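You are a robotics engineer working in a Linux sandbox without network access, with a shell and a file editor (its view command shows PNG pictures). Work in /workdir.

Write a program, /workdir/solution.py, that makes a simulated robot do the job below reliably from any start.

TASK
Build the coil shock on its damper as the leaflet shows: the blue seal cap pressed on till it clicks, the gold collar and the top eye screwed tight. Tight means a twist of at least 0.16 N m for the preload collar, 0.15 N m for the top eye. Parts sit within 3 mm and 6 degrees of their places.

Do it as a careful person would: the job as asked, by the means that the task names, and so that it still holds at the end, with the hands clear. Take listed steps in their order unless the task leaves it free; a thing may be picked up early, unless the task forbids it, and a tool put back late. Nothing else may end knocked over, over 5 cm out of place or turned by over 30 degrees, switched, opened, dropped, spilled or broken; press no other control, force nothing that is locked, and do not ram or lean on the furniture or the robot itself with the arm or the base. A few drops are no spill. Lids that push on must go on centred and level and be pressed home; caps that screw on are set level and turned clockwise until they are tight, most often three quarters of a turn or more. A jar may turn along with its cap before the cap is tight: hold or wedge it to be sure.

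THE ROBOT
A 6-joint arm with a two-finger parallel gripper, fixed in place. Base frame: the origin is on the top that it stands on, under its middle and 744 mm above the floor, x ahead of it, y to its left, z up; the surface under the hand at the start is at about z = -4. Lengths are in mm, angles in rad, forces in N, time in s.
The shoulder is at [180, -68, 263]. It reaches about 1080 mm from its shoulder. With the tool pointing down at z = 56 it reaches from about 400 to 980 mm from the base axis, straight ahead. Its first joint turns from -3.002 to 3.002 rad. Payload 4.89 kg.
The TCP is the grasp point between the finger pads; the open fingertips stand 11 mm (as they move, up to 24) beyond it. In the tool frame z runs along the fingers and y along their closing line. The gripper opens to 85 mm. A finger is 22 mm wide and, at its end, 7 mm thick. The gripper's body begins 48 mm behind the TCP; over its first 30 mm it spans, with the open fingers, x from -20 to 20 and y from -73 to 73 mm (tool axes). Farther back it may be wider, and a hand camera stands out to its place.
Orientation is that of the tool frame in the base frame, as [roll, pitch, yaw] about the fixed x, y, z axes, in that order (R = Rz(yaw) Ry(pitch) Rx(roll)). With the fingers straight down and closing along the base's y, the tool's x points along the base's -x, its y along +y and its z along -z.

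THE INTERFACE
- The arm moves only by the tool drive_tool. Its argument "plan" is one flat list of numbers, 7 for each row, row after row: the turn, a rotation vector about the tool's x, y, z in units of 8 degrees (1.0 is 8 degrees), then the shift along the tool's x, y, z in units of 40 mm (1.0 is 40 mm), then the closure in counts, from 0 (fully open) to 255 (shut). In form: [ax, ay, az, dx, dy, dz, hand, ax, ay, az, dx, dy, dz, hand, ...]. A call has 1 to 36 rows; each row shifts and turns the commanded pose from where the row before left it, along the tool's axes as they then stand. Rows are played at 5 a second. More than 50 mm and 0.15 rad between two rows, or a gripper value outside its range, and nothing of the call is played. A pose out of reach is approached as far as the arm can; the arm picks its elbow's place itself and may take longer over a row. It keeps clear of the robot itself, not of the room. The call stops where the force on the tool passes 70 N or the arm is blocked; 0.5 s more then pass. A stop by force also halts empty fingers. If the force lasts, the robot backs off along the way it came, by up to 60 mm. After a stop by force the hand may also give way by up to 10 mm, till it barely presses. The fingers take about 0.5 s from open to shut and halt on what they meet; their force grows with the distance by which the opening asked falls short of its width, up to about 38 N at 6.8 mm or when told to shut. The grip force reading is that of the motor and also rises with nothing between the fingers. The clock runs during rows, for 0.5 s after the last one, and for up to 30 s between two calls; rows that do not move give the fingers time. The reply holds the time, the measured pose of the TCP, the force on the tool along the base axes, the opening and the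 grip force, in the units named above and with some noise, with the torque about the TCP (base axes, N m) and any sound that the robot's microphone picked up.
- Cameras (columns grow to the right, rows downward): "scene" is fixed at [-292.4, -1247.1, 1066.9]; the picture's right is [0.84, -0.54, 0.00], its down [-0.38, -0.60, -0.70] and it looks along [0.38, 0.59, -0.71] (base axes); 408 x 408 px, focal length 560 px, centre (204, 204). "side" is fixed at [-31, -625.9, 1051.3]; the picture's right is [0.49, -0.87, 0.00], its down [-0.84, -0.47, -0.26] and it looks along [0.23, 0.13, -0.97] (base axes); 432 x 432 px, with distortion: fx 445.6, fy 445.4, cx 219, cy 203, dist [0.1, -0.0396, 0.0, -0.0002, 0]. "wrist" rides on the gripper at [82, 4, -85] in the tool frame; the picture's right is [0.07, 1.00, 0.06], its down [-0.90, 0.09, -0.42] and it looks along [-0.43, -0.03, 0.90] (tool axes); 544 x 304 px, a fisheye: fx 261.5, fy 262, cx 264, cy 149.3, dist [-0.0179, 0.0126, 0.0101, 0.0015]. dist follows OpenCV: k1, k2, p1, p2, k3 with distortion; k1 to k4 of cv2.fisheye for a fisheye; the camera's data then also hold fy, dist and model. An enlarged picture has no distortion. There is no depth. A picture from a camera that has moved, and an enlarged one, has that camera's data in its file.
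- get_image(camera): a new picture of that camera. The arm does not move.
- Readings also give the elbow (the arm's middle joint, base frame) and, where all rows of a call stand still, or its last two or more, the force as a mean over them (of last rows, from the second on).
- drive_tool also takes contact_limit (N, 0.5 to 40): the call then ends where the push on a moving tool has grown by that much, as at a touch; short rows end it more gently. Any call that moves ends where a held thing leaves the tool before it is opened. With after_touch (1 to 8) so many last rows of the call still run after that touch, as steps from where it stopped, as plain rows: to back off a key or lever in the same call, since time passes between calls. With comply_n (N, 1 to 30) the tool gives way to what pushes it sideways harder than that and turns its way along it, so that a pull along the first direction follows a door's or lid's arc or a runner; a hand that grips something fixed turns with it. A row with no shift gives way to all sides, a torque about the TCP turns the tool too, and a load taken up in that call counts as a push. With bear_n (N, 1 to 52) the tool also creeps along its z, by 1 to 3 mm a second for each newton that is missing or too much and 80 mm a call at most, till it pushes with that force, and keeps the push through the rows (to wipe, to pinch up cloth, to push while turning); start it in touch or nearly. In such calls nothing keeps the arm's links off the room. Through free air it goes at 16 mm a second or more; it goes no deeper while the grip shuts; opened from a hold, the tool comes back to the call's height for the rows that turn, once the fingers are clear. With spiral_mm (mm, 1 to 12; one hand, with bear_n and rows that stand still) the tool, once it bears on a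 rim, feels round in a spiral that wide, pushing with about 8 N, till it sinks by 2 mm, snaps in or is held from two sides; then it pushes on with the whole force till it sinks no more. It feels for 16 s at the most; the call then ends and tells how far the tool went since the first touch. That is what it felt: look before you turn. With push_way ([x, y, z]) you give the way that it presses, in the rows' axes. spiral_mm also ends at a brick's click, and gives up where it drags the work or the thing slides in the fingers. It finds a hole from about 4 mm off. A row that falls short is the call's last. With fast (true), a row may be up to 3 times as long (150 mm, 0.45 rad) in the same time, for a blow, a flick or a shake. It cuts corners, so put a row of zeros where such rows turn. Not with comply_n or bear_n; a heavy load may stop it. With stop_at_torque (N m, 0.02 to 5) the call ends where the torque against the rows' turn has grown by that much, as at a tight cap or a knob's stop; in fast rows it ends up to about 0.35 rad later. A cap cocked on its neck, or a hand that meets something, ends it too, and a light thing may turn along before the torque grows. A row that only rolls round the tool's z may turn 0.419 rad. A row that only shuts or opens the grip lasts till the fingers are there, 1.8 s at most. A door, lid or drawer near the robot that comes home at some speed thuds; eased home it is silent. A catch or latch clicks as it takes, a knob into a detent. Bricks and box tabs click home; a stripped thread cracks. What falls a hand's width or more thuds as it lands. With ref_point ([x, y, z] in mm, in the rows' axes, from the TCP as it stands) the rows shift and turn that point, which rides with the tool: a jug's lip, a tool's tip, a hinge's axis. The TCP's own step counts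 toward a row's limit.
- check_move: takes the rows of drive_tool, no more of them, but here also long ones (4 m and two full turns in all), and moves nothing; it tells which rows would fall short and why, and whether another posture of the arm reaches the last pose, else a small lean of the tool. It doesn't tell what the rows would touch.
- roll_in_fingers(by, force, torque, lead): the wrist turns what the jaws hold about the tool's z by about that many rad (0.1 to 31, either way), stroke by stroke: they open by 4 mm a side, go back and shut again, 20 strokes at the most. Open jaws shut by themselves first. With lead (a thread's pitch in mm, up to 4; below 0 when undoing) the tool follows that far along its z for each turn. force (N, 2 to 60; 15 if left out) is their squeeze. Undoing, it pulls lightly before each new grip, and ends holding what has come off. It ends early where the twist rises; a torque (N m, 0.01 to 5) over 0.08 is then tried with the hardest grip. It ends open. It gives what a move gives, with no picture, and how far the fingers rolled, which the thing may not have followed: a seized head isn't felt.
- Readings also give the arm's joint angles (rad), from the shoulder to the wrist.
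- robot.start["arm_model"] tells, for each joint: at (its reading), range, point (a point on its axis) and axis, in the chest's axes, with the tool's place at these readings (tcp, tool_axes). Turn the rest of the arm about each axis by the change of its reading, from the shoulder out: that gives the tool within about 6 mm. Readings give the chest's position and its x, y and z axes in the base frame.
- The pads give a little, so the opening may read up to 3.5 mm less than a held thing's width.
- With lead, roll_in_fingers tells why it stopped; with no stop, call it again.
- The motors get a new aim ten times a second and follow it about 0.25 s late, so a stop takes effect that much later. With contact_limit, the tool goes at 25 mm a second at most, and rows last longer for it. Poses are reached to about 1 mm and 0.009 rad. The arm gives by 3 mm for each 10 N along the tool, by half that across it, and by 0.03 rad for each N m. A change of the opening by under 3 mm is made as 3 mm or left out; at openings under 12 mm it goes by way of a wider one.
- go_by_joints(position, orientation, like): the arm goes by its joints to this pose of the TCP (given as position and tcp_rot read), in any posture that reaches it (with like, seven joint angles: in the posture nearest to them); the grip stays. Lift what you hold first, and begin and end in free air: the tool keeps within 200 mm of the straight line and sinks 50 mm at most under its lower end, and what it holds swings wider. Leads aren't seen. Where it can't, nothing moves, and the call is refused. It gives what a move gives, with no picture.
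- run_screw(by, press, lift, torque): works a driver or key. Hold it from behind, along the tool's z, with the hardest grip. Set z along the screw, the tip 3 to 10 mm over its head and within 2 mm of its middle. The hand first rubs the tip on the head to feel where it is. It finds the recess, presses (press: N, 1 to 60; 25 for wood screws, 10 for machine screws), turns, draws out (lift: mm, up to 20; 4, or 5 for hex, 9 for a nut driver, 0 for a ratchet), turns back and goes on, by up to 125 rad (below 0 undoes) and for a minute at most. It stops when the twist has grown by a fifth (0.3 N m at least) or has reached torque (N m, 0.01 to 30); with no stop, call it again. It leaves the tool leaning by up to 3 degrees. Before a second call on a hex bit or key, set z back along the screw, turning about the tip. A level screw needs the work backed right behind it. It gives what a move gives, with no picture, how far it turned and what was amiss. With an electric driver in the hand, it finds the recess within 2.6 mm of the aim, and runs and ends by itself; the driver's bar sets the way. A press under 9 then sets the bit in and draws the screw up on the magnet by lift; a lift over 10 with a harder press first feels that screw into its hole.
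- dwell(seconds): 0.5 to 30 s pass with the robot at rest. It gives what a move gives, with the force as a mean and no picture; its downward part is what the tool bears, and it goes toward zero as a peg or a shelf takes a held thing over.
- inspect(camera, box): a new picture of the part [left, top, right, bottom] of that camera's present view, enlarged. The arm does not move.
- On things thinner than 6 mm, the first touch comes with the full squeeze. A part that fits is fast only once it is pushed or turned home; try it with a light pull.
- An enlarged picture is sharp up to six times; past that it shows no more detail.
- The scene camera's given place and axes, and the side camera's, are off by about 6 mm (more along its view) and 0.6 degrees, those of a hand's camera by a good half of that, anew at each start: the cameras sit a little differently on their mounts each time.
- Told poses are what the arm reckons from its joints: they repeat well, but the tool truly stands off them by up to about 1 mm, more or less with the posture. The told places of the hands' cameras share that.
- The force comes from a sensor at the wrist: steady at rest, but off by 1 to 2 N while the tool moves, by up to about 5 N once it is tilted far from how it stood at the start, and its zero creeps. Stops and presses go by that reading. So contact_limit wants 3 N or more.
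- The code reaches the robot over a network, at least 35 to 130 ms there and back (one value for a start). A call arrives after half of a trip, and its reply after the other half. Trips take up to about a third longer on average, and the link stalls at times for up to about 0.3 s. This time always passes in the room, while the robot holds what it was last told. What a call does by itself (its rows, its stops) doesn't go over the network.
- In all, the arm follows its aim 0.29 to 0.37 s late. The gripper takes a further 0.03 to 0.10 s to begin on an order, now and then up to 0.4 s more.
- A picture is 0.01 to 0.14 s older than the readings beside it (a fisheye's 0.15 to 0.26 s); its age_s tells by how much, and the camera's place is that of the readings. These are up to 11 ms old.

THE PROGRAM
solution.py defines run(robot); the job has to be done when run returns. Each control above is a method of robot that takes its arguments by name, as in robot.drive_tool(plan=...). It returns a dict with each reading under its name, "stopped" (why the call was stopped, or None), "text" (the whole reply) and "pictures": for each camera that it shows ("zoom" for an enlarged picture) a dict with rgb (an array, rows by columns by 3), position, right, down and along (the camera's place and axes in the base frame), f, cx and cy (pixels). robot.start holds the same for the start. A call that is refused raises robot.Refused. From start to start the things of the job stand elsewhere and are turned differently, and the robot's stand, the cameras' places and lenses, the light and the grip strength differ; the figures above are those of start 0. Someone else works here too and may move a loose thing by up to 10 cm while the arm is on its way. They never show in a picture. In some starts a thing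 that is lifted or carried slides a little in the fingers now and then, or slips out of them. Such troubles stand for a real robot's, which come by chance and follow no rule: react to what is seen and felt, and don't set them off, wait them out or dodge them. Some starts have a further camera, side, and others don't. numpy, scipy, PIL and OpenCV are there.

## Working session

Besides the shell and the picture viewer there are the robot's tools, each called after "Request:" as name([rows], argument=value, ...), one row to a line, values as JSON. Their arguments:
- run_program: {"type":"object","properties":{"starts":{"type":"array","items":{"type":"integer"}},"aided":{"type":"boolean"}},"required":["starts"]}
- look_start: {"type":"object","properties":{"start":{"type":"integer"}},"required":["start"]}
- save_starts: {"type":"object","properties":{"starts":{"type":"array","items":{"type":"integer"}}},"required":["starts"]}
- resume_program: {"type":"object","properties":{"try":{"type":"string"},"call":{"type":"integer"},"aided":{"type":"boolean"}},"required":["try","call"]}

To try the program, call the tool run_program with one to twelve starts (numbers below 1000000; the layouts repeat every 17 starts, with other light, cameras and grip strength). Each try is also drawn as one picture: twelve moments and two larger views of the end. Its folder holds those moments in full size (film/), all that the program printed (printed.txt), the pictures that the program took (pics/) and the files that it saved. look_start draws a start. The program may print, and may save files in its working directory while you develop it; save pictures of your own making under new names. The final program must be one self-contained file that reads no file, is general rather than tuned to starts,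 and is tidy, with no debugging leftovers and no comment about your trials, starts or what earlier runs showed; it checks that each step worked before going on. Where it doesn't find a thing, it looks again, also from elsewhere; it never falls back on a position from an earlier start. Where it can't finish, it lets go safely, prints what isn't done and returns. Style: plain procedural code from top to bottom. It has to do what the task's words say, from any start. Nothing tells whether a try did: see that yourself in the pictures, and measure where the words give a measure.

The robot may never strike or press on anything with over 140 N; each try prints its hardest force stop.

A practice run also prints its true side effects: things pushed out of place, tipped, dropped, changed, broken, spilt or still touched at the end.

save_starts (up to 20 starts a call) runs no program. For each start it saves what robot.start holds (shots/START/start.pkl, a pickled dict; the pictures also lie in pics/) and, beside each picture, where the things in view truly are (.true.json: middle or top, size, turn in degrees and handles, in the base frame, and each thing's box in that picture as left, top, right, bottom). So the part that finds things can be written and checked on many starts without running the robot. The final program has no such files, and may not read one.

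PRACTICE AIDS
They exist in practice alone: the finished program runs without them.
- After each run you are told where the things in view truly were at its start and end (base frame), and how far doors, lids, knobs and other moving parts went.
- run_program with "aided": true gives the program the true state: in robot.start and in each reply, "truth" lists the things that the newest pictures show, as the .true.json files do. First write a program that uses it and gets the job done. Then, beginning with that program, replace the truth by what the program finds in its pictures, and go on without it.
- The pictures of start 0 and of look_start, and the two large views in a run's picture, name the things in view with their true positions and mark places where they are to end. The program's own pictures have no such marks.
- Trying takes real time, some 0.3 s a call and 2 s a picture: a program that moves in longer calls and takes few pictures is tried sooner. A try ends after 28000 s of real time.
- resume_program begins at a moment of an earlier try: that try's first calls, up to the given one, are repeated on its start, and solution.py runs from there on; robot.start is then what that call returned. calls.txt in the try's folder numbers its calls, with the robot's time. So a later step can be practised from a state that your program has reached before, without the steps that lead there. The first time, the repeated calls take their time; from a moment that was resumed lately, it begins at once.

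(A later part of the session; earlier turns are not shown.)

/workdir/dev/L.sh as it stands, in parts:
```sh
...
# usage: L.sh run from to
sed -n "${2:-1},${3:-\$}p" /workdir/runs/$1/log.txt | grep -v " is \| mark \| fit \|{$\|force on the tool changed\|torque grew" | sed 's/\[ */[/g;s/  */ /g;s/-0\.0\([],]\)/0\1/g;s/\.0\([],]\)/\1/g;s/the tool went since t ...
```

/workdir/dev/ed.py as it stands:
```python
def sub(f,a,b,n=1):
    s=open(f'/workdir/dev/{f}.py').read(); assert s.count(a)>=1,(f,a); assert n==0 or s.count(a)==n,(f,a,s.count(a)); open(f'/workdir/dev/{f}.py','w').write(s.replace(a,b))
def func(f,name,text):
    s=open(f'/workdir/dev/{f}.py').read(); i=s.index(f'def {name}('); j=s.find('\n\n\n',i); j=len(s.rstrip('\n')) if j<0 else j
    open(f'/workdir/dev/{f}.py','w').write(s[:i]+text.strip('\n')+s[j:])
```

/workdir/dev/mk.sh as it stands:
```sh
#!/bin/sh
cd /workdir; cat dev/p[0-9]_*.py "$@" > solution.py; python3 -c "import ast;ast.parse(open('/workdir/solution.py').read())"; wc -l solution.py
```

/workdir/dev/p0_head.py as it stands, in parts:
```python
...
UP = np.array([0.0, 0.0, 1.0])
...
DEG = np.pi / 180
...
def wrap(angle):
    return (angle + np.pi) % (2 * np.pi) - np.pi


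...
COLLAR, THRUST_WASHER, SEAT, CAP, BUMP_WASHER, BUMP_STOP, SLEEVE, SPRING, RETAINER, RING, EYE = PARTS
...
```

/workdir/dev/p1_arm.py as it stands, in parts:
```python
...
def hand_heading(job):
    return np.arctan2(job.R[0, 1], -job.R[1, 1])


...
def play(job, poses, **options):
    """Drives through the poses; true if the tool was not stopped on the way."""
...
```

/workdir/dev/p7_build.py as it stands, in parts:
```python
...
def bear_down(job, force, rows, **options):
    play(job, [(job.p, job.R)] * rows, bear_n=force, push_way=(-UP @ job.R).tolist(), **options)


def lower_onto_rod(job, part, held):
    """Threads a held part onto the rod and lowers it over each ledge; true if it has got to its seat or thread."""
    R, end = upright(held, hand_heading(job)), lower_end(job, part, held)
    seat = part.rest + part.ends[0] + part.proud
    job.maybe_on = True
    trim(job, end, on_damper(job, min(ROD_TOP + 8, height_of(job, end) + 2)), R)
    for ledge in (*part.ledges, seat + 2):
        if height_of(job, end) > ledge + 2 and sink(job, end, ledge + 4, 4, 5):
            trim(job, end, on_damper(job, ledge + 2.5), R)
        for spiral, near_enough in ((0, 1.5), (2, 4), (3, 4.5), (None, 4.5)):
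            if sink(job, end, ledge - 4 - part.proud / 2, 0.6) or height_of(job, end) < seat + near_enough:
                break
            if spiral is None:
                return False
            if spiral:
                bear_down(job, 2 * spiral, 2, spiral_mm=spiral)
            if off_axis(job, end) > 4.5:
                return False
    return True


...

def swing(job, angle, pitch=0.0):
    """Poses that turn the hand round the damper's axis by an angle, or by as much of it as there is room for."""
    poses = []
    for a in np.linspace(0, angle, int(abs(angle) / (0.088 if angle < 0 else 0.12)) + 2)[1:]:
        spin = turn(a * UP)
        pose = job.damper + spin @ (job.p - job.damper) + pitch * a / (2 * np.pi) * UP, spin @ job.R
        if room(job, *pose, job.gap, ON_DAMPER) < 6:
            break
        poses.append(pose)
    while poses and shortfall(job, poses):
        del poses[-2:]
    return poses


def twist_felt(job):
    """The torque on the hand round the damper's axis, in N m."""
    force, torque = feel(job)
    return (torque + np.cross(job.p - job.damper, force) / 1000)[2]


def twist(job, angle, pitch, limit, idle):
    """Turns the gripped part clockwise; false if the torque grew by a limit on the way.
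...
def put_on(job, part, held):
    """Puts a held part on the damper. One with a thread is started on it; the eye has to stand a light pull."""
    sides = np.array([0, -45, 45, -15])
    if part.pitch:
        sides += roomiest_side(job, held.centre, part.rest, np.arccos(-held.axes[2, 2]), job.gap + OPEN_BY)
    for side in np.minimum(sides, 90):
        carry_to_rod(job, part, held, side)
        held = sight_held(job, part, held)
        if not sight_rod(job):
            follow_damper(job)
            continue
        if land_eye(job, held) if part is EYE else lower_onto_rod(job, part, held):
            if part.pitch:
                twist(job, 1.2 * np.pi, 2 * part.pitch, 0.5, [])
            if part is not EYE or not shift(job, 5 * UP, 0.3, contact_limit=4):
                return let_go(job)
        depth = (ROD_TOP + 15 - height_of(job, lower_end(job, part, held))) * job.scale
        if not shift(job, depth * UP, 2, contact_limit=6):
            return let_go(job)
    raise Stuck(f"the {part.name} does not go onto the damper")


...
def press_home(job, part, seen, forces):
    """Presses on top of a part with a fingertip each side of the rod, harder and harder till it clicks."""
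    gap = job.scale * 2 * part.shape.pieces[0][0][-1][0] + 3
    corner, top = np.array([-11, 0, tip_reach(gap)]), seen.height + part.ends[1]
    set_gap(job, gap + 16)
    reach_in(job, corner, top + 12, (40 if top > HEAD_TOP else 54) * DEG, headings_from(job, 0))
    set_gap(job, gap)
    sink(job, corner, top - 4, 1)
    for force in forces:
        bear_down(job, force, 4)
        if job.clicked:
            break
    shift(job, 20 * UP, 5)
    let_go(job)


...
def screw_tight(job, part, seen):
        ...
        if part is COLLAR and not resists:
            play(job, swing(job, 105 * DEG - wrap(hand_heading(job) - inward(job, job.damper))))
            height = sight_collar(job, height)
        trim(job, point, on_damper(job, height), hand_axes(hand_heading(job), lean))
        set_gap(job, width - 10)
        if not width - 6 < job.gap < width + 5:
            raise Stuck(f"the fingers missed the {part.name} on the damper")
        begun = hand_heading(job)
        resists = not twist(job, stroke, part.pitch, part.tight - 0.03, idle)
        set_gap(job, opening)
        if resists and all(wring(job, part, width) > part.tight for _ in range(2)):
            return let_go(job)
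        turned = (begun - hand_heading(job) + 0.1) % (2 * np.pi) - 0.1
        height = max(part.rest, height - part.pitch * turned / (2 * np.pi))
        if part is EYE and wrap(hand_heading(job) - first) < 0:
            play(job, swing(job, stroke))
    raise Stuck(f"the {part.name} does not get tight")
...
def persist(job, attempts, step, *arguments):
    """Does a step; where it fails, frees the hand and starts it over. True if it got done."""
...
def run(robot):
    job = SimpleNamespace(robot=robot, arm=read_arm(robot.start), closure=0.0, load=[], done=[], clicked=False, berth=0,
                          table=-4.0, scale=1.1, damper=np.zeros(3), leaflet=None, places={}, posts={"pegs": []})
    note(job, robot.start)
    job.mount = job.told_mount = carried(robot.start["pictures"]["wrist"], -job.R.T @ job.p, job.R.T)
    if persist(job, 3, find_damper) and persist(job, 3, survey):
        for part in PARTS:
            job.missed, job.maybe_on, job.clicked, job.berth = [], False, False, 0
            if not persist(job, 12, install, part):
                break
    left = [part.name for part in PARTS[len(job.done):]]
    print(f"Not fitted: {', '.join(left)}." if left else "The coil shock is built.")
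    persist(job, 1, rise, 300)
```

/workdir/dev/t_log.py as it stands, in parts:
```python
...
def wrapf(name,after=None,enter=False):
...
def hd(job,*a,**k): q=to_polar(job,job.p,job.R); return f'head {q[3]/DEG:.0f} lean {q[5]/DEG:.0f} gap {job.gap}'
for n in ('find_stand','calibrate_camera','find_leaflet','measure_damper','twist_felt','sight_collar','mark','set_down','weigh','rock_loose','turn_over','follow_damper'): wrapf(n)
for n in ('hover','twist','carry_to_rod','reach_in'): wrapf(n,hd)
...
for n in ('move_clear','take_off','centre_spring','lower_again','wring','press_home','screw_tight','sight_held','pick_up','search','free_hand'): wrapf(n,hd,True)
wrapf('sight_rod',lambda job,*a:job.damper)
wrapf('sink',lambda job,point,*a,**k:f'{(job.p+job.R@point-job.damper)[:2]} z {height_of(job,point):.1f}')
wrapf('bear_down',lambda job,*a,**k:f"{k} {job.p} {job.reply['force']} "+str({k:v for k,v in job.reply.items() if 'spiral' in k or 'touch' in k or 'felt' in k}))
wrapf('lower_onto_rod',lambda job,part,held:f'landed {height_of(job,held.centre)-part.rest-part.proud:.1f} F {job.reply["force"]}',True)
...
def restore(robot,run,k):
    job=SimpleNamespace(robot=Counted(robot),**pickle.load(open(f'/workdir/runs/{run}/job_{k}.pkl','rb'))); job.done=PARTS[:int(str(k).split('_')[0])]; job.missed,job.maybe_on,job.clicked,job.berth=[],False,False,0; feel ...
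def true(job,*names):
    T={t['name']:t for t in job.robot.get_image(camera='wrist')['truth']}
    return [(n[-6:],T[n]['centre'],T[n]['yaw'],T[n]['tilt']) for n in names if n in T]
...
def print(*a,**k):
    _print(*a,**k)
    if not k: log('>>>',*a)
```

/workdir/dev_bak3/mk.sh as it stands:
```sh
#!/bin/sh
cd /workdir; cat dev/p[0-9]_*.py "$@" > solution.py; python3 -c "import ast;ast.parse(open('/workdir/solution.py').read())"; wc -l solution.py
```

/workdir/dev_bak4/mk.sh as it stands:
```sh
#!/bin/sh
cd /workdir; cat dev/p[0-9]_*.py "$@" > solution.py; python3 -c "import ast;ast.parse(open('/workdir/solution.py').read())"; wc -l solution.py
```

View /tmp/a.png

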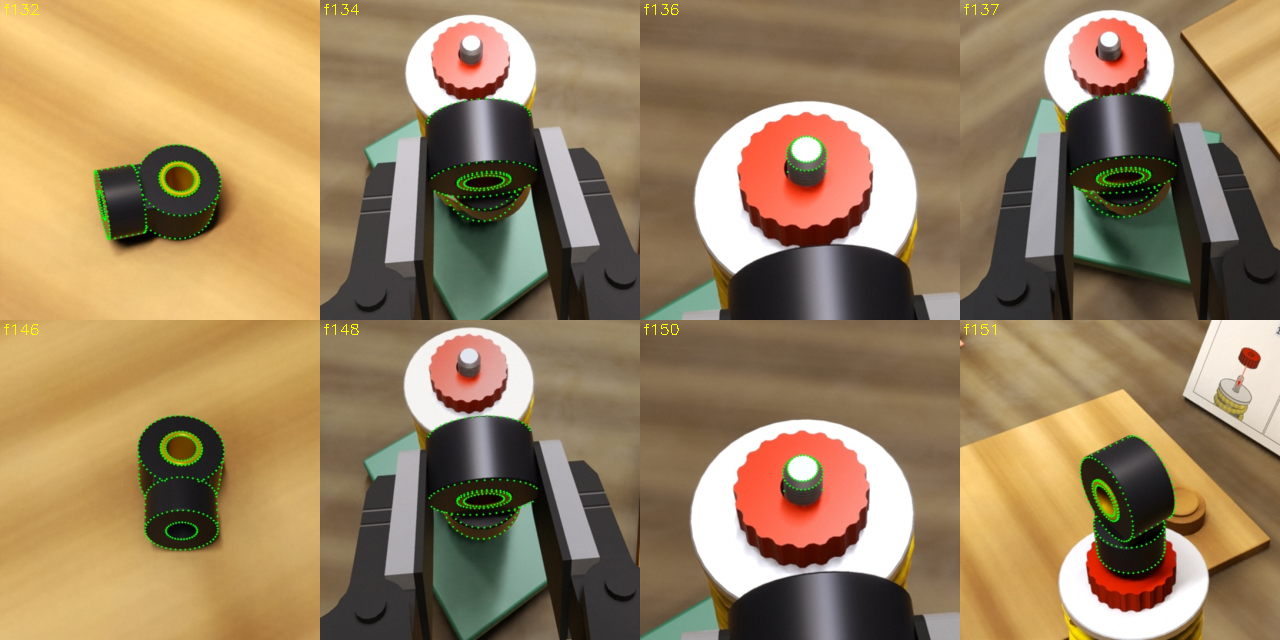

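```bash
cd /workdir; cat > /tmp/e.py <<'EOF'
exec(open('/workdir/dev/ed.py').read())
sub('p7_build','def swing(job, angle, pitch=0.0):','def swing(job, angle):')
sub('p7_build',' + pitch * a / (2 * np.pi) * UP, spin @ job.R',', spin @ job.R')
func('p7_build','bear_down','''def bear_down(job, force, poses, **options):
    """Drives through the poses while pushing down with a force; true if the tool was not stopped."""
    return play(job, poses, bear_n=force, push_way=(-UP @ job.R).tolist(), **options)
''')
sub('p7_build','bear_down(job, 2 * spiral, 2, spiral_mm=spiral)','bear_down(job, 2 * spiral, [(job.p, job.R)] * 2, spiral_mm=spiral)')
sub('p7_build','bear_down(job, force, 4)','bear_down(job, force, [(job.p, job.R)] * 4)')
func('p7_build','twist','''def twist(job, angle, limit, idle):
    """Turns the gripped part clockwise; false if the torque grew by a limit on the way.

    The stand is loose, so the hand bears down a little and gives way to the sides. The torque reading of a
    leaning hand drifts as it goes round: that turns in short stretches, and after each the torque is compared
    with those in `idle`, which gathers (heading, torque) from stroke to stroke.
    """
    poses, give = swing(job, -angle), np.zeros(2)
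    rows = 36 if job.R[2, 2] < -0.99 else int(limit / 0.08)
    for i in range(0, len(poses), rows):
        if not bear_down(job, 6, [(np.r_[p[:2] + give, job.p[2]], R) for p, R in poses[i:i + rows]], stop_at_torque=limit):
            return False
        torque, heading, push = twist_felt(job), hand_heading(job), job.reply["force"][:2]
        give += 0.1 * (push - np.clip(push, -4, 4))
        usual = [earlier for at, earlier in idle if abs(wrap(at - heading)) < 8 * DEG]
        idle.append((heading, torque))
        if usual and torque > np.median(usual) + 0.8 * limit:
            return False
    return True
''')
sub('p7_build','twist(job, 1.2 * np.pi, 2 * part.pitch, 0.5, [])','twist(job, 1.2 * np.pi, 0.5, [])')
sub('p7_build','twist(job, stroke, part.pitch, part.tight - 0.03, idle)','twist(job, stroke, part.tight - 0.03, idle)')
sub('p7_build','persist(job, 3, survey)','persist(job, 5, survey)')
sub('t_log',"'measure_damper','twist_felt',","'measure_damper',")
sub('t_log',"wrapf('sight_rod',","wrapf('twist_felt',lambda job:'F'+','.join('%.0f'%v for v in job.reply['force']))\nwrapf('sight_rod',")
EOF
python3 /tmp/e.py; sed -i 's/printf "%s ",$NF;next/printf "%s ",(ENVIRON["F"]?$(NF-1) $NF:$(NF-1));next}\/bear_down.*stop_at\/{next/' dev/L.sh; cat dev/L.sh; cat > dev/t_a.py <<'EOF'
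def run(robot):
    job=restore(robot,'040_start87','0'); print(persist(job,2,install,COLLAR)); print(true(job,'shock damper','preload collar'))
EOF
dev/mk.sh dev/t_log.py dev/t_a.py
```

```text
#!/bin/sh
# usage: L.sh run from to
sed -n "${2:-1},${3:-\$}p" /workdir/runs/$1/log.txt | grep -v " is \| mark \| fit \|{$\|force on the tool changed\|torque grew" | sed 's/\[ */[/g;s/  */ /g;s/-0\.0\([],]\)/0\1/g;s/\.0\([],]\)/\1/g;s/the tool went since the first touch/went/' | awk '/twist_felt/{printf "%s ",(ENVIRON["F"]?$(NF-1) $NF:$(NF-1));next}/bear_down.*stop_at/{next}{print}' | cut -c1-${W:-170}
1834 solution.py
```

Request:
resume_program(try="040_start87", call=84, aided=true)

```text
start 87: the program ran to its end; ended at 583 s after 324 calls; force stops 0; side effects: none; picture: runs/043_start87/film.png
truly, at the start (base frame, mm): shock damper middle [414.0, -389.0, 93.0], turned -99.0 degrees; thrust washer middle [483.0, -185.0, 24.0], turned 103.0 degrees; spring seat middle [396.0, -255.0, 14.0], turned 141.0 degrees; bump washer middle [385.0, -650.0, 24.0], turned 67.0 degrees; bump stop middle [495.0, -232.0, 19.0], turned -177.0 degrees; dust sleeve middle [555.0, -557.0, 40.0], turned 161.0 degrees; coil spring middle [477.0, -73.0, 50.0], turned 132.0 degrees; spring retainer middle [432.0, -594.0, 14.0], turned -31.0 degrees; rebound ring middle [414.0, -702.0, 14.0], turned 93.0 degrees; preload collar middle [546.0, -660.0, 24.0], turned 17.0 degrees; seal cap middle [312.0, -188.0, 15.0], turned -66.0 degrees; top eye middle [388.0, -544.0, 19.0], turned -122.0 degrees; spring board middle [393.0, -154.0, 13.0], turned -75.0 degrees; shock leaflet middle [717.0, -272.0, 133.0], turned -77.0 degrees
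truly, at the end (base frame, mm): shock damper middle [416.0, -386.0, 93.0], turned -101.0 degrees; thrust washer middle [483.0, -185.0, 24.0], turned 103.0 degrees; spring seat middle [396.0, -255.0, 14.0], turned 141.0 degrees; bump washer middle [385.0, -650.0, 24.0], turned 67.0 degrees; bump stop middle [495.0, -232.0, 19.0], turned -177.0 degrees; dust sleeve middle [555.0, -557.0, 40.0], turned 161.0 degrees; coil spring middle [477.0, -73.0, 50.0], turned 132.0 degrees; spring retainer middle [432.0, -594.0, 14.0], turned -31.0 degrees; rebound ring middle [414.0, -702.0, 14.0], turned 93.0 degrees; preload collar middle [416.0, -386.0, 73.0], turned -33.0 degrees; seal cap middle [312.0, -188.0, 15.0], turned -66.0 degrees; top eye middle [388.0, -544.0, 19.0], turned -122.0 degrees; collar board middle [472.0, -602.0, 13.0], turned -94.0 degrees; spring board middle [393.0, -154.0, 13.0], turned -75.0 degrees; shock leaflet middle [717.0, -272.0, 133.0], turned -77.0 degrees; teal club shirt middle [660.0, -823.0, 35.0], its own corners (two of the hem, then the upper outer ends) [[712.0, -784.0, 1.0], [674.0, -842.0, 1.0], [554.0, -838.0, 1.0], [627.0, -791.0, 1.0]], the middle of its top edge [639.0, -805.0, 77.0], 17% lying open
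True
[('damper', [416.0, -386.0, 93.0], -101.0, 0), ('collar', [416.0, -386.0, 73.0], -33.0, 0)]
```

```bash
cd /workdir; F=1 W=420 dev/L.sh 043_start87
```

```text
 173 #1 === INSTALL 0 preload collar real 80 cpu 0
 177 #4 } examine -> <[544.2 -661. 27.4] ax[0, 0, 1] score=0.78 merit=0.91 f001> TRUE [546, -660, 24] yaw 17.0 tilt 0
 179 #6 hover preload collar <[544.2 -661. 27.4] ax[0, 0, 1] score=0.78 merit=0.91 f001> [1. 1.1] -> [.. 2.99 1.01] head -89 lean 58 gap 85.2
 204 #27 weigh -> 2.80 
 205 #28 } pick_up -> <[-6.9 -0. 15.6] ax[0.85, 0, -0.53]> head -89 lean 58 gap 48.3
 216 #31 carry_to_rod preload collar <[-6.9 -0. 15.6] ax[0.85, 0, -0.53]> 75 -> None head 69 lean 57 gap 48.3
 216 #32 } sight_held -> <[-7. -0.1 15.6] ax[0.85, 0, -0.53] score=0.68 f003> head 69 lean 57 gap 48.3
 216 #33 sight_rod -> True [413.7 -388.2 4.8]
 226 #38 sink [-11.4 -0.1 18.4] 106 4 5 -> True [-0.1 -0.4] z 104.9
 232 #41 sink [-11.4 -0.1 18.4] 94.10 0.60 -> True [-0.4 -0.1] z 94.5
 234 #42 sink [-11.4 -0.1 18.4] 81.10 4 5 -> True [-0.2 -0.1] z 80.5
 242 #47 sink [-11.4 -0.1 18.4] 69.20 0.60 -> False [0.9 -0.2] z 72.4
 242 #47 } lower_onto_rod -> True landed -2.7 F [1.9, 3.4, -0.8]
0.47F2,2,4 0.30F0,2,4 0.07F1,-2,6 -0.02F4,-7,5 0.16F8,-11,9 0.30F8,-16,3 0.15F5,-18,6 0.11F-1,-7,6  264 #64 twist 3.77 0.50 [[3.10 0.47] [2.57 0.30] [2.04 0.07]] -> True head -140 lean 57 gap 48.0
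 272 #70 } sight_on_damper -> <[410.9 -391.6 81.2] ax[0, 0, 1] score=0.69 height=77.91 f007> TRUE [413, -388, 77] yaw -24.0 tilt 0
 291 #78 reach_in [-7.2 0. 15.1] 77.91 1.01 .. -> None head 74 lean 58 gap 61.2
 293 #81 sight_collar 77.91 -> 75.46 
0.12F-3,7,6 0.33F-3,7,6 0.45F-2,1,5 0.51F1,-4,3 0.45F1,-7,4 0.35F0,-11,5 0.21F-1,-12,4 0.12F-2,-12,5 0.02F-7,-10,5 0.08F-8,-6,6 0.06F-14,-4,7 0.12F-16,2,9 0.23F-12,7,10 0.19F-10,12,8 0.19F-4,13,5 0.18F1,9,4  334 #116 twist 4.08 0.28 [[-2.41 0.12] [-2.66 0.33] [-2.92 0.45]] -> True head -128 lean 59 gap 48.0
 343 #120 sight_collar 74.48 -> 74.34 
0.12F-2,6,7 0.33F-1,5,6 0.45F2,2,4 0.48F1,-4,4 0.41F0,-8,6 0.35F-2,-13,6 0.22F-6,-11,6 0.07F-9,-12,6 0.01F-10,-8,6 -0.03F-11,-5,7 0.09F-11,-2,7 0.15F-7,2,4 0.17F-9,6,7 0.24F-3,10,8 0.21F-1,12,4 0.19F2,12,4  384 #155 twist 4.08 0.28 [[-2.41 0.12] [-2.66 0.33] [-2.92 0.45]] -> True head -128 lean 58 gap 48.0
 393 #159 sight_collar 73.37 -> 73.13 
0.14F-3,6,7 0.32F-4,4,8 0.43F-4,-2,6 0.49F-5,-5,5 0.43F-8,-8,5 0.28F-9,-10,7 0.16F-8,-10,6 0.11F-6,-8,3 0.03F-6,-8,3 -0.02F-4,-6,7 0.04F-6,-5,7 0.14F-6,-2,4 0.16F-8,2,6 0.23F-9,6,8 0.17F-6,11,4 0.15F-3,14,5  440 #199 twist 4.08 0.28 [[-2.41 0.12] [-2.66 0.33] [-2.92 0.45]] -> True head -129 lean 59 gap 48.3
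 449 #203 sight_collar 72.70 -> 72.21 
0.16F-4,6,8 0.34F-3,2,4 0.45F-3,1,6 0.49F-3,-6,4 0.40F-6,-9,5 0.27F-7,-8,4 0.16F-4,-10,6 -0.01F-8,-10,6 0.02F-6,-8,6 -0.02F-8,-8,6 0.06F-11,-6,7 0.08F-11,-2,4 0.17F-12,2,5 0.22F-9,6,7 0.20F-6,10,5 0.17F-1,14,5  496 #243 twist 4.08 0.28 [[-2.41 0.12] [-2.66 0.33] [-2.92 0.45]] -> True head -129 lean 59 gap 49.2
 506 #247 sight_collar 72.70 -> 71.57 
0.12F-4,7,7 0.36F-5,4,8 0.44F-4,-1,6 0.49F-6,-3,5 0.53F-5,-7,5 0.29F-6,-11,4 0.18F-3,-12,3 0.05F-4,-14,5 0.05F-8,-10,7 0.21F-7,-7,4  537 #274 twist 4.08 0.28 [[-2.41 0.12] [-2.66 0.33] [-2.92 0.45]] -> False head -44 lean 58 gap 49.2
-0.07F-1,0,-2 0.07F-8,-7,4 0.23F-8,-7,3 0.14F-8,-7,4 0.12F-7,-6,4 -0.03F-6,-5,4 -0.07F-1,0,-2  554 #294 } wring -> 0.03 head -52 lean 58 gap 61.5
 559 #299 twist 4.08 0.28 [[-2.41 0.12] [-2.66 0.33] [-2.92 0.45]] -> False head -61 lean 58 gap 48.0
-0.05F-1,0,-2 0.24F-0,-0,-2 0.83F1,-1,-2 -0.04F-1,0,-2  569 #310 } wring -> 0.87 head -63 lean 58 gap 60.9
-0.04F-1,0,-2 0.63F-1,-3,-2 -0.10F-1,0,-2  576 #317 } wring -> 0.73 head -65 lean 58 gap 61.2
 578 #319 } screw_tight -> None head -59 lean 58 gap 74.1
 581 #323 } sight_on_damper -> <[414.7 -390.1 76.4] ax[0, 0, 1] score=0.73 height=73.03 f025> TRUE [416, -386, 73] yaw -33.0 tilt 0
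 581 #323 >>> True
 581 #324 >>> [('damper', [416, -386, 93], -101, 0), ('collar', [416, -386, 73], -33, 0)]
```

```bash
cd /workdir; dev/mk.sh dev/t_log.py
```

```text
1832 solution.py
```

Request:
run_program(starts=[97,98,99,100,101,102,103,104,105,106,109,110], aided=true)

```text
start 97: the program ran to its end; ended at 1698 s after 1142 calls; force stops 0; side effects: none; picture: runs/044_start97/film.png
truly, at the start (base frame, mm): shock damper middle [295.0, -469.0, 90.0], turned -84.0 degrees; thrust washer middle [420.0, -267.0, 18.0], turned 112.0 degrees; spring seat middle [316.0, -266.0, 9.0], turned 16.0 degrees; bump washer middle [213.0, -748.0, 18.0], turned -86.0 degrees; bump stop middle [212.0, -268.0, 14.0], turned -107.0 degrees; dust sleeve middle [346.0, -783.0, 36.0], turned 16.0 degrees; coil spring middle [357.0, -160.0, 46.0], turned -59.0 degrees; spring retainer middle [246.0, -784.0, 9.0], turned -79.0 degrees; rebound ring middle [308.0, -625.0, 9.0], turned 105.0 degrees; preload collar middle [387.0, -738.0, 19.0], turned -162.0 degrees; seal cap middle [267.0, -295.0, 9.0], turned -9.0 degrees; top eye middle [190.0, -642.0, 14.0], turned -106.0 degrees; spring board middle [337.0, -213.0, 8.0], turned -92.0 degrees; shock leaflet middle [619.0, -375.0, 127.0], turned -92.0 degrees
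truly, at the end (base frame, mm): shock damper middle [298.0, -469.0, 90.0], turned -86.0 degrees; thrust washer middle [297.0, -469.0, 76.0], turned 115.0 degrees; spring seat middle [298.0, -469.0, 82.0], turned -24.0 degrees; bump washer middle [298.0, -469.0, 113.0], turned 52.0 degrees; bump stop middle [298.0, -469.0, 123.0], turned -133.0 degrees; dust sleeve middle [299.0, -469.0, 118.0], turned 70.0 degrees; coil spring middle [299.0, -470.0, 122.0], turned -86.0 degrees; spring retainer middle [299.0, -469.0, 163.0], turned -68.0 degrees; rebound ring middle [299.0, -469.0, 172.0], turned 77.0 degrees; preload collar middle [298.0, -469.0, 70.0], turned -161.0 degrees; top eye middle [298.0, -469.0, 195.0], turned -70.0 degrees; collar board middle [300.0, -691.0, 8.0], turned -86.0 degrees; shock leaflet middle [619.0, -375.0, 127.0], turned -92.0 degrees
The coil shock is built.
t 1698.3 calls 1142 real 2881 cpu 124

start 98: the program ran to its end; ended at 1725 s after 1199 calls; force stops 0; side effects: none; picture: runs/044_start98/film.png
truly, at the start (base frame, mm): shock damper middle [465.0, -312.0, 89.0], turned -63.0 degrees; thrust washer middle [449.0, -152.0, 19.0], turned 116.0 degrees; spring seat middle [540.0, -607.0, 19.0], turned -97.0 degrees; bump washer middle [388.0, -599.0, 19.0], turned 85.0 degrees; bump stop middle [351.0, -79.0, 15.0], turned -159.0 degrees; dust sleeve middle [375.0, -521.0, 36.0], turned -95.0 degrees; coil spring middle [300.0, -146.0, 46.0], turned -5.0 degrees; spring retainer middle [455.0, -567.0, 10.0], turned -119.0 degrees; rebound ring middle [421.0, -617.0, 10.0], turned -161.0 degrees; preload collar middle [371.0, -148.0, 11.0], turned -168.0 degrees; seal cap middle [505.0, -134.0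, 1.0], turned -123.0 degrees; top eye middle [561.0, -541.0, 15.0], turned -82.0 degrees; shock leaflet middle [680.0, -143.0, 129.0], turned -78.0 degrees; collar board middle [468.0, -552.0, 9.0], turned -93.0 degrees
truly, at the end (base frame, mm): shock damper middle [466.0, -312.0, 89.0], turned -64.0 degrees; thrust washer middle [466.0, -312.0, 76.0], turned 114.0 degrees; spring seat middle [466.0, -312.0, 81.0], turned 34.0 degrees; bump washer middle [466.0, -312.0, 111.0], turned 75.0 degrees; bump stop middle [465.0, -312.0, 121.0], turned 179.0 degrees; dust sleeve middle [466.0, -311.0, 116.0], turned -81.0 degrees; coil spring middle [466.0, -312.0, 120.0], turned -6.0 degrees; spring retainer middle [465.0, -312.0, 160.0], turned -77.0 degrees; rebound ring middle [465.0, -312.0, 169.0], turned -124.0 degrees; preload collar middle [466.0, -312.0, 69.0], turned -99.0 degrees; seal cap middle [466.0, -312.0, 105.0], turned -145.0 degrees; top eye middle [466.0, -312.0, 191.0], turned -58.0 degrees; collar board middle [468.0, -552.0, 9.0], turned -93.0 degrees; shock leaflet middle [680.0, -143.0, 129.0], turned -78.0 degrees; spring board middle [365.0, -120.0, 9.0], turned -76.0 degrees
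Trouble: the spring seat left the fingers.
Trouble: the spring seat had caught on the damper.
Trouble: the fingers met something above the seal cap.
Trouble: the rebound ring left the fingers.
The coil shock is built.
t 1725.0 calls 1199 real 2787 cpu 130

start 99: the program ran to its end; ended at 1833 s after 1211 calls; force stops 0; side effects: none; picture: runs/044_start99/film.png
truly, at the start (base frame, mm): shock damper middle [136.0, -519.0, 87.0], turned -16.0 degrees; thrust washer middle [294.0, -379.0, 13.0], turned 79.0 degrees; spring seat middle [60.0, -819.0, 4.0], turned 7.0 degrees; bump washer middle [70.0, -767.0, 13.0], turned -109.0 degrees; bump stop middle [145.0, -324.0, 9.0], turned -144.0 degrees; dust sleeve middle [200.0, -627.0, 31.0], turned 173.0 degrees; coil spring middle [238.0, -227.0, 41.0], turned -3.0 degrees; spring retainer middle [223.0, -408.0, 4.0], turned -28.0 degrees; rebound ring middle [54.0, -685.0, 4.0], turned 85.0 degrees; preload collar middle [245.0, -777.0, 13.0], turned 175.0 degrees; seal cap middle [341.0, -239.0, 5.0], turned -161.0 degrees; top eye middle [129.0, -830.0, 6.0], turned 28.0 degrees; collar board middle [163.0, -719.0, 3.0], turned -93.0 degrees
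truly, at the end (base frame, mm): shock damper middle [136.0, -519.0, 87.0], turned -16.0 degrees; thrust washer middle [137.0, -519.0, 73.0], turned -14.0 degrees; spring seat middle [137.0, -519.0, 78.0], turned 100.0 degrees; bump washer middle [137.0, -519.0, 110.0], turned -13.0 degrees; bump stop middle [137.0, -519.0, 120.0], turned -179.0 degrees; dust sleeve middle [137.0, -519.0, 115.0], turned 168.0 degrees; coil spring middle [137.0, -519.0, 118.0], turned -26.0 degrees; spring retainer middle [137.0, -519.0, 160.0], turned -50.0 degrees; rebound ring middle [137.0, -519.0, 170.0], turned 87.0 degrees; preload collar middle [136.0, -519.0, 66.0], turned 154.0 degrees; seal cap middle [136.0, -519.0, 104.0], turned 173.0 degrees; top eye middle [136.0, -519.0, 193.0], turned -50.0 degrees; collar board middle [163.0, -719.0, 3.0], turned -93.0 degrees; shock leaflet middle [526.0, -532.0, 124.0], turned -102.0 degrees; spring board middle [220.0, -312.0, 3.0], turned -100.0 degrees
Trouble: the thrust washer left the fingers.
Trouble: the fingers missed the thrust washer.
Trouble: the thrust washer left the fingers.
Trouble: the bump washer left the fingers.
Trouble: the bump washer had caught on the damper.
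The coil shock is built.
t 1833.0 calls 1211 real 3040 cpu 137

start 100: the program ran to its end; ended at 1588 s after 1090 calls; force stops 0; side effects: none; picture: runs/044_start100/film.png
truly, at the start (base frame, mm): shock damper middle [346.0, -319.0, 90.0], turned -73.0 degrees; thrust washer middle [413.0, -164.0, 14.0], turned 76.0 degrees; spring seat middle [449.0, -565.0, 14.0], turned 136.0 degrees; bump washer middle [287.0, -607.0, 14.0], turned -83.0 degrees; bump stop middle [348.0, -197.0, 11.0], turned 1.0 degrees; dust sleeve middle [250.0, -511.0, 34.0], turned 101.0 degrees; coil spring middle [448.0, -30.0, 44.0], turned 9.0 degrees; spring retainer middle [346.0, -75.0, 6.0], turned -44.0 degrees; rebound ring middle [462.0, -480.0, 6.0], turned -39.0 degrees; preload collar middle [350.0, -620.0, 7.0], turned -96.0 degrees; seal cap middle [394.0, -206.0, 7.0], turned -103.0 degrees; top eye middle [444.0, -647.0, 5.0], turned -134.0 degrees; collar board middle [357.0, -534.0, 5.0], turned -75.0 degrees
truly, at the end (base frame, mm): shock damper middle [346.0, -318.0, 90.0], turned -73.0 degrees; thrust washer middle [346.0, -318.0, 76.0], turned 97.0 degrees; spring seat middle [347.0, -318.0, 82.0], turned 119.0 degrees; bump washer middle [346.0, -318.0, 114.0], turned -64.0 degrees; bump stop middle [346.0, -318.0, 124.0], turned -75.0 degrees; dust sleeve middle [346.0, -318.0, 119.0], turned 132.0 degrees; coil spring middle [346.0, -318.0, 123.0], turned -34.0 degrees; spring retainer middle [346.0, -318.0, 165.0], turned -80.0 degrees; rebound ring middle [347.0, -318.0, 174.0], turned -31.0 degrees; preload collar middle [346.0, -318.0, 69.0], turned -16.0 degrees; seal cap middle [346.0, -318.0, 107.0], turned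 171.0 degrees; top eye middle [346.0, -318.0, 198.0], turned -161.0 degrees; collar board middle [357.0, -533.0, 5.0], turned -75.0 degrees; shock leaflet middle [635.0, -258.0, 126.0], turned -90.0 degrees; spring board middle [335.0, -106.0, 5.0], turned -93.0 degrees
The coil shock is built.
t 1588.0 calls 1090 real 2634 cpu 114

start 101: the program ran to its end; ended at 1723 s after 1125 calls; force stops 0; side effects: none; picture: runs/044_start101/film.png
truly, at the start (base frame, mm): shock damper middle [193.0, -404.0, 95.0], turned -97.0 degrees; thrust washer middle [353.0, -266.0, 20.0], turned -107.0 degrees; spring seat middle [261.0, -694.0, 20.0], turned 33.0 degrees; bump washer middle [108.0, -676.0, 20.0], turned -107.0 degrees; bump stop middle [365.0, -120.0, 17.0], turned -164.0 degrees; dust sleeve middle [126.0, -566.0, 40.0], turned -24.0 degrees; coil spring middle [303.0, -168.0, 50.0], turned 172.0 degrees; spring retainer middle [358.0, -338.0, 5.0], turned 58.0 degrees; rebound ring middle [85.0, -491.0, 4.0], turned 89.0 degrees; preload collar middle [167.0, -724.0, 13.0], turned -158.0 degrees; seal cap middle [397.0, -130.0, 13.0], turned -12.0 degrees; top eye middle [276.0, -605.0, 17.0], turned 86.0 degrees
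truly, at the end (base frame, mm): shock damper middle [193.0, -404.0, 95.0], turned -97.0 degrees; thrust washer middle [192.0, -403.0, 81.0], turned -106.0 degrees; spring seat middle [193.0, -403.0, 87.0], turned -28.0 degrees; bump washer middle [193.0, -403.0, 118.0], turned -115.0 degrees; bump stop middle [193.0, -404.0, 129.0], turned 93.0 degrees; dust sleeve middle [193.0, -403.0, 123.0], turned -18.0 degrees; coil spring middle [193.0, -403.0, 127.0], turned 134.0 degrees; spring retainer middle [193.0, -404.0, 169.0], turned 107.0 degrees; rebound ring middle [193.0, -404.0, 178.0], turned 42.0 degrees; preload collar middle [193.0, -404.0, 75.0], turned 157.0 degrees; seal cap middle [193.0, -404.0, 112.0], turned -40.0 degrees; top eye middle [193.0, -404.0, 202.0], turned 154.0 degrees; collar board middle [193.0, -635.0, 11.0], turned -96.0 degrees; shock leaflet middle [522.0, -412.0, 132.0], turned -94.0 degrees; spring board middle [283.0, -204.0, 11.0], turned -100.0 degrees
Trouble: the fingers missed the spring retainer.
Trouble: the fingers missed the rebound ring.
The coil shock is built.
t 1723.0 calls 1125 real 2786 cpu 127

start 102: the program ran to its end; ended at 1491 s after 1090 calls; force stops 0; side effects: none; picture: runs/044_start102/film.png
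truly, at the start (base frame, mm): shock damper middle [215.0, -451.0, 89.0], turned 175.0 degrees; thrust washer middle [354.0, -357.0, 17.0], turned -104.0 degrees; spring seat middle [311.0, -749.0, 17.0], turned -48.0 degrees; bump washer middle [145.0, -740.0, 17.0], turned 99.0 degrees; bump stop middle [396.0, -422.0, 9.0], turned 38.0 degrees; dust sleeve middle [303.0, -620.0, 36.0], turned 52.0 degrees; coil spring middle [292.0, -231.0, 45.0], turned -177.0 degrees; spring retainer middle [300.0, -347.0, 9.0], turned -177.0 degrees; rebound ring middle [219.0, -275.0, 9.0], turned -123.0 degrees; preload collar middle [248.0, -620.0, 10.0], turned 1.0 degrees; seal cap middle [109.0, -730.0, 10.0], turned -2.0 degrees; top eye middle [166.0, -622.0, 14.0], turned 29.0 degrees; spring board middle [281.0, -298.0, 8.0], turned -98.0 degrees; shock leaflet middle [567.0, -488.0, 129.0], turned -102.0 degrees; collar board middle [233.0, -697.0, 8.0], turned -93.0 degrees
truly, at the end (base frame, mm): shock damper middle [215.0, -451.0, 89.0], turned 174.0 degrees; thrust washer middle [216.0, -451.0, 75.0], turned -114.0 degrees; spring seat middle [215.0, -450.0, 81.0], turned 33.0 degrees; bump washer middle [215.0, -451.0, 111.0], turned 43.0 degrees; bump stop middle [215.0, -451.0, 121.0], turned -128.0 degrees; dust sleeve middle [215.0, -451.0, 116.0], turned 54.0 degrees; coil spring middle [215.0, -451.0, 120.0], turned 164.0 degrees; spring retainer middle [215.0, -451.0, 160.0], turned 146.0 degrees; rebound ring middle [215.0, -451.0, 169.0], turned -144.0 degrees; preload collar middle [215.0, -451.0, 69.0], turned -82.0 degrees; seal cap middle [215.0, -451.0, 105.0], turned 111.0 degrees; top eye middle [215.0, -451.0, 191.0], turned 108.0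 degrees; collar board middle [233.0, -697.0, 8.0], turned -93.0 degrees; shock leaflet middle [567.0, -488.0, 129.0], turned -102.0 degrees; spring board middle [281.0, -298.0, 8.0], turned -98.0 degrees
The coil shock is built.
t 1491.5 calls 1090 real 2522 cpu 106

start 103: the program ran to its end; ended at 1539 s after 1102 calls; force stops 0; side effects: none; picture: runs/044_start103/film.png
truly, at the start (base frame, mm): shock damper middle [250.0, -472.0, 83.0], turned 80.0 degrees; thrust washer middle [392.0, -318.0, 15.0], turned -90.0 degrees; spring seat middle [346.0, -745.0, 14.0], turned -80.0 degrees; bump washer middle [189.0, -754.0, 15.0], turned -100.0 degrees; bump stop middle [211.0, -213.0, 10.0], turned -108.0 degrees; dust sleeve middle [407.0, -682.0, 22.0], turned 2.0 degrees; coil spring middle [414.0, -187.0, 41.0], turned 17.0 degrees; spring retainer middle [304.0, -281.0, 5.0], turned 120.0 degrees; rebound ring middle [300.0, -631.0, 5.0], turned -97.0 degrees; preload collar middle [186.0, -706.0, 6.0], turned -45.0 degrees; seal cap middle [277.0, -167.0, 6.0], turned -18.0 degrees; top eye middle [315.0, -693.0, 10.0], turned -110.0 degrees; spring board middle [321.0, -263.0, 4.0], turned -96.0 degrees; shock leaflet middle [608.0, -491.0, 124.0], turned -97.0 degrees; wiping cloth middle [330.0, 22.0, 11.0], its own corners [[363.0, 49.0, -8.0], [402.0, -28.0, -8.0], [255.0, -35.0, -8.0], [292.0, 147.0, -8.0]], 29% lying open
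truly, at the end (base frame, mm): shock damper middle [253.0, -469.0, 83.0], turned 79.0 degrees; thrust washer middle [252.0, -469.0, 70.0], turned -97.0 degrees; spring seat middle [252.0, -470.0, 75.0], turned 4.0 degrees; bump washer middle [253.0, -469.0, 106.0], turned -139.0 degrees; bump stop middle [253.0, -470.0, 115.0], turned -117.0 degrees; dust sleeve middle [252.0, -470.0, 110.0], turned 0.0 degrees; coil spring middle [252.0, -470.0, 114.0], turned -25.0 degrees; spring retainer middle [253.0, -470.0, 154.0], turned 111.0 degrees; rebound ring middle [253.0, -470.0, 163.0], turned -98.0 degrees; preload collar middle [253.0, -469.0, 64.0], turned -59.0 degrees; seal cap middle [253.0, -469.0, 100.0], turned -23.0 degrees; top eye middle [253.0, -469.0, 185.0], turned 137.0 degrees; collar board middle [267.0, -701.0, 4.0], turned -87.0 degrees; spring board middle [321.0, -263.0, 4.0], turned -96.0 degrees
Trouble: the top eye left the fingers.
The coil shock is built.
t 1539.5 calls 1102 real 2499 cpu 130

start 104: the program ran to its end; ended at 1519 s after 1041 calls; force stops 0; side effects: none; picture: runs/044_start104/film.png
truly, at the start (base frame, mm): shock damper middle [414.0, -389.0, 93.0], turned -99.0 degrees; thrust washer middle [483.0, -185.0, 24.0], turned 103.0 degrees; spring seat middle [396.0, -255.0, 14.0], turned 141.0 degrees; bump washer middle [385.0, -650.0, 24.0], turned 67.0 degrees; bump stop middle [495.0, -232.0, 19.0], turned -177.0 degrees; dust sleeve middle [555.0, -557.0, 40.0], turned 161.0 degrees; coil spring middle [477.0, -73.0, 50.0], turned 132.0 degrees; spring retainer middle [432.0, -594.0, 14.0], turned -31.0 degrees; rebound ring middle [414.0, -702.0, 14.0], turned 93.0 degrees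; preload collar middle [546.0, -660.0, 24.0], turned 17.0 degrees; seal cap middle [312.0, -188.0, 15.0], turned -66.0 degrees; top eye middle [388.0, -544.0, 19.0], turned -122.0 degrees
truly, at the end (base frame, mm): shock damper middle [414.0, -389.0, 93.0], turned -100.0 degrees; thrust washer middle [414.0, -389.0, 79.0], turned 99.0 degrees; spring seat middle [414.0, -389.0, 84.0], turned 98.0 degrees; bump washer middle [414.0, -388.0, 115.0], turned 133.0 degrees; bump stop middle [414.0, -389.0, 125.0], turned -152.0 degrees; dust sleeve middle [414.0, -389.0, 120.0], turned 157.0 degrees; coil spring middle [414.0, -389.0, 123.0], turned 89.0 degrees; spring retainer middle [414.0, -389.0, 164.0], turned -19.0 degrees; rebound ring middle [414.0, -389.0, 173.0], turned 102.0 degrees; preload collar middle [414.0, -389.0, 73.0], turned -39.0 degrees; seal cap middle [414.0, -389.0, 109.0], turned -73.0 degrees; top eye middle [414.0, -389.0, 195.0], turned -38.0 degrees; shock leaflet middle [717.0, -272.0, 133.0], turned -77.0 degrees; collar board middle [472.0, -602.0, 13.0], turned -94.0 degrees; spring board middle [393.0, -153.0, 13.0], turned -75.0 degrees
Trouble: the thrust washer sat fast on its peg.
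The coil shock is built.
t 1519.4 calls 1041 real 2626 cpu 121

start 105: the program ran to its end; ended at 1840 s after 1222 calls; force stops 0; side effects: none; picture: runs/044_start105/film.png
truly, at the start (base frame, mm): shock damper middle [171.0, 501.0, 89.0], turned 13.0 degrees; thrust washer middle [89.0, 345.0, 17.0], turned 94.0 degrees; spring seat middle [2.0, 753.0, 17.0], turned -51.0 degrees; bump washer middle [169.0, 759.0, 17.0], turned -83.0 degrees; bump stop middle [147.0, 375.0, 13.0], turned -131.0 degrees; dust sleeve middle [59.0, 781.0, 35.0], turned 126.0 degrees; coil spring middle [267.0, 229.0, 45.0], turned 53.0 degrees; spring retainer middle [36.0, 343.0, 6.0], turned -41.0 degrees; rebound ring middle [190.0, 618.0, 9.0], turned 168.0 degrees; preload collar middle [183.0, 694.0, 10.0], turned 116.0 degrees; seal cap middle [283.0, 372.0, 9.0], turned 70.0 degrees; top eye middle [69.0, 674.0, 13.0], turned 160.0 degrees; shock leaflet middle [-159.0, 464.0, 128.0], turned 103.0 degrees; spring board middle [179.0, 308.0, 7.0], turned 101.0 degrees; collar board middle [84.0, 702.0, 7.0], turned 92.0 degrees
truly, at the end (base frame, mm): shock damper middle [171.0, 499.0, 89.0], turned 11.0 degrees; thrust washer middle [171.0, 499.0, 75.0], turned 157.0 degrees; spring seat middle [170.0, 500.0, 80.0], turned -135.0 degrees; bump washer middle [171.0, 500.0, 111.0], turned -9.0 degrees; bump stop middle [170.0, 500.0, 121.0], turned -79.0 degrees; dust sleeve middle [170.0, 500.0, 116.0], turned 117.0 degrees; coil spring middle [170.0, 501.0, 120.0], turned 47.0 degrees; spring retainer middle [170.0, 500.0, 161.0], turned 19.0 degrees; rebound ring middle [170.0, 500.0, 170.0], turned 138.0 degrees; preload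 collar middle [171.0, 499.0, 69.0], turned -143.0 degrees; seal cap middle [171.0, 499.0, 105.0], turned 88.0 degrees; top eye middle [171.0, 499.0, 192.0], turned 60.0 degrees; collar board middle [84.0, 702.0, 7.0], turned 92.0 degrees; spring board middle [179.0, 308.0, 7.0], turned 101.0 degrees; shock leaflet middle [-161.0, 463.0, 128.0], turned 103.0 degrees
The coil shock is built.
t 1839.9 calls 1222 real 3293 cpu 187

start 106: the program ran to its end; ended at 1553 s after 1037 calls; force stops 0; side effects: none; picture: runs/044_start106/film.png
truly, at the start (base frame, mm): shock damper middle [291.0, 554.0, 91.0], turned -151.0 degrees; thrust washer middle [160.0, 337.0, 13.0], turned 97.0 degrees; spring seat middle [120.0, 779.0, 14.0], turned -44.0 degrees; bump washer middle [264.0, 846.0, 14.0], turned -70.0 degrees; bump stop middle [221.0, 232.0, 11.0], turned -98.0 degrees; dust sleeve middle [109.0, 654.0, 25.0], turned 141.0 degrees; coil spring middle [307.0, 157.0, 36.0], turned 63.0 degrees; spring retainer middle [265.0, 361.0, 6.0], turned 120.0 degrees; rebound ring middle [210.0, 771.0, 6.0], turned 99.0 degrees; preload collar middle [213.0, 853.0, 7.0], turned 60.0 degrees; seal cap middle [360.0, 371.0, 3.0], turned 98.0 degrees; top eye middle [328.0, 752.0, 11.0], turned -96.0 degrees; shock leaflet middle [-48.0, 412.0, 126.0], turned 100.0 degrees; collar board middle [210.0, 769.0, 5.0], turned 116.0 degrees; teal club shirt middle [73.0, 1012.0, 28.0], its own corners (two of the hem, then the upper outer ends) [[16.0, 981.0, -6.0], [61.0, 1034.0, -6.0], [180.0, 1013.0, -6.0], [101.0, 976.0, -6.0]], the middle of its top edge [91.0, 992.0, 70.0], 17% lying open
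truly, at the end (base frame, mm): shock damper middle [292.0, 554.0, 91.0], turned -151.0 degrees; thrust washer middle [291.0, 554.0, 77.0], turned 39.0 degrees; spring seat middle [292.0, 554.0, 82.0], turned -27.0 degrees; bump washer middle [292.0, 554.0, 114.0], turned -42.0 degrees; bump stop middle [292.0, 554.0, 125.0], turned -92.0 degrees; dust sleeve middle [291.0, 553.0, 119.0], turned 128.0 degrees; coil spring middle [291.0, 553.0, 123.0], turned 104.0 degrees; spring retainer middle [291.0, 553.0, 166.0], turned 135.0 degrees; rebound ring middle [292.0, 554.0, 175.0], turned 83.0 degrees; preload collar middle [292.0, 554.0, 70.0], turned -5.0 degrees; seal cap middle [292.0, 554.0, 108.0], turned -24.0 degrees; top eye middle [292.0, 554.0, 199.0], turned -87.0 degrees; spring board middle [234.0, 312.0, 5.0], turned 97.0 degrees; shock leaflet middle [-47.0, 412.0, 126.0], turned 100.0 degrees; collar board middle [210.0, 770.0, 5.0], turned 116.0 degrees
The coil shock is built.
t 1552.9 calls 1037 real 2492 cpu 117

start 109: the program ran to its end; ended at 1719 s after 1203 calls; force stops 0; side effects: none; picture: runs/044_start109/film.png
truly, at the start (base frame, mm): shock damper middle [327.0, -380.0, 87.0], turned -125.0 degrees; thrust washer middle [449.0, -213.0, 14.0], turned -89.0 degrees; spring seat middle [474.0, -118.0, 4.0], turned -11.0 degrees; bump washer middle [375.0, -667.0, 14.0], turned 109.0 degrees; bump stop middle [319.0, -227.0, 9.0], turned -96.0 degrees; dust sleeve middle [334.0, -529.0, 32.0], turned -20.0 degrees; coil spring middle [342.0, -117.0, 42.0], turned -148.0 degrees; spring retainer middle [519.0, -600.0, 13.0], turned -105.0 degrees; rebound ring middle [396.0, -212.0, 4.0], turned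 -59.0 degrees; preload collar middle [474.0, -653.0, 6.0], turned 114.0 degrees; seal cap middle [343.0, -640.0, 5.0], turned -11.0 degrees; top eye middle [413.0, -582.0, 10.0], turned 72.0 degrees; shock leaflet middle [673.0, -259.0, 123.0], turned -75.0 degrees; spring board middle [369.0, -165.0, 3.0], turned -87.0 degrees; collar board middle [427.0, -585.0, 3.0], turned -65.0 degrees
truly, at the end (base frame, mm): shock damper middle [327.0, -380.0, 87.0], turned -125.0 degrees; thrust washer middle [327.0, -381.0, 73.0], turned -94.0 degrees; spring seat middle [327.0, -381.0, 79.0], turned 40.0 degrees; bump washer middle [327.0, -380.0, 111.0], turned 56.0 degrees; bump stop middle [327.0, -380.0, 121.0], turned -143.0 degrees; dust sleeve middle [327.0, -381.0, 116.0], turned -4.0 degrees; coil spring middle [328.0, -381.0, 120.0], turned -176.0 degrees; spring retainer middle [328.0, -380.0, 162.0], turned -95.0 degrees; rebound ring middle [327.0, -380.0, 172.0], turned -83.0 degrees; preload collar middle [327.0, -380.0, 67.0], turned -120.0 degrees; seal cap middle [327.0, -380.0, 105.0], turned -20.0 degrees; top eye middle [327.0, -380.0, 195.0], turned -25.0 degrees; collar board middle [409.0, -595.0, 3.0], turned -67.0 degrees; spring board middle [369.0, -165.0, 3.0], turned -87.0 degrees
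Trouble: the spring retainer left the fingers.
Trouble: the spring retainer left the fingers.
Trouble: the spring retainer left the fingers.
Trouble: the spring retainer left the fingers.
Trouble: the spring retainer left the fingers.
Trouble: the spring retainer left the fingers.
The coil shock is built.
t 1718.9 calls 1203 real 2871 cpu 112

start 110: the program ran to its end; ended at 1743 s after 1155 calls; force stops 0; side effects: none; picture: runs/044_start110/film.png
truly, at the start (base frame, mm): shock damper middle [253.0, -465.0, 92.0], turned 122.0 degrees; thrust washer middle [363.0, -325.0, 21.0], turned 69.0 degrees; spring seat middle [393.0, -740.0, 20.0], turned 124.0 degrees; bump washer middle [241.0, -723.0, 21.0], turned 107.0 degrees; bump stop middle [346.0, -237.0, 17.0], turned -72.0 degrees; dust sleeve middle [336.0, -786.0, 39.0], turned 14.0 degrees; coil spring middle [486.0, -165.0, 22.0], turned 100.0 degrees; spring retainer middle [197.0, -246.0, 12.0], turned -156.0 degrees; rebound ring middle [369.0, -783.0, 12.0], turned -50.0 degrees; preload collar middle [255.0, -583.0, 13.0], turned -31.0 degrees; seal cap middle [368.0, -182.0, 13.0], turned -67.0 degrees; top eye middle [345.0, -600.0, 17.0], turned 53.0 degrees
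truly, at the end (base frame, mm): shock damper middle [254.0, -466.0, 92.0], turned 122.0 degrees; thrust washer middle [254.0, -466.0, 79.0], turned 45.0 degrees; spring seat middle [254.0, -465.0, 84.0], turned 4.0 degrees; bump washer middle [254.0, -465.0, 115.0], turned -179.0 degrees; bump stop middle [254.0, -466.0, 125.0], turned -89.0 degrees; dust sleeve middle [254.0, -466.0, 120.0], turned 72.0 degrees; coil spring middle [255.0, -465.0, 123.0], turned 37.0 degrees; spring retainer middle [254.0, -466.0, 164.0], turned 158.0 degrees; rebound ring middle [254.0, -465.0, 173.0], turned 6.0 degrees; preload collar middle [254.0, -466.0, 72.0], turned 137.0 degrees; seal cap middle [254.0, -466.0, 109.0], turned -31.0 degrees; top eye middle [254.0, -466.0, 196.0], turned 56.0 degrees; collar board middle [326.0, -678.0, 11.0], turned -97.0 degrees; spring board middle [296.0, -264.0, 11.0], turned -96.0 degrees
Trouble: the thrust washer sat fast on its peg.
The coil shock is built.
t 1742.7 calls 1155 real 3097 cpu 143
```

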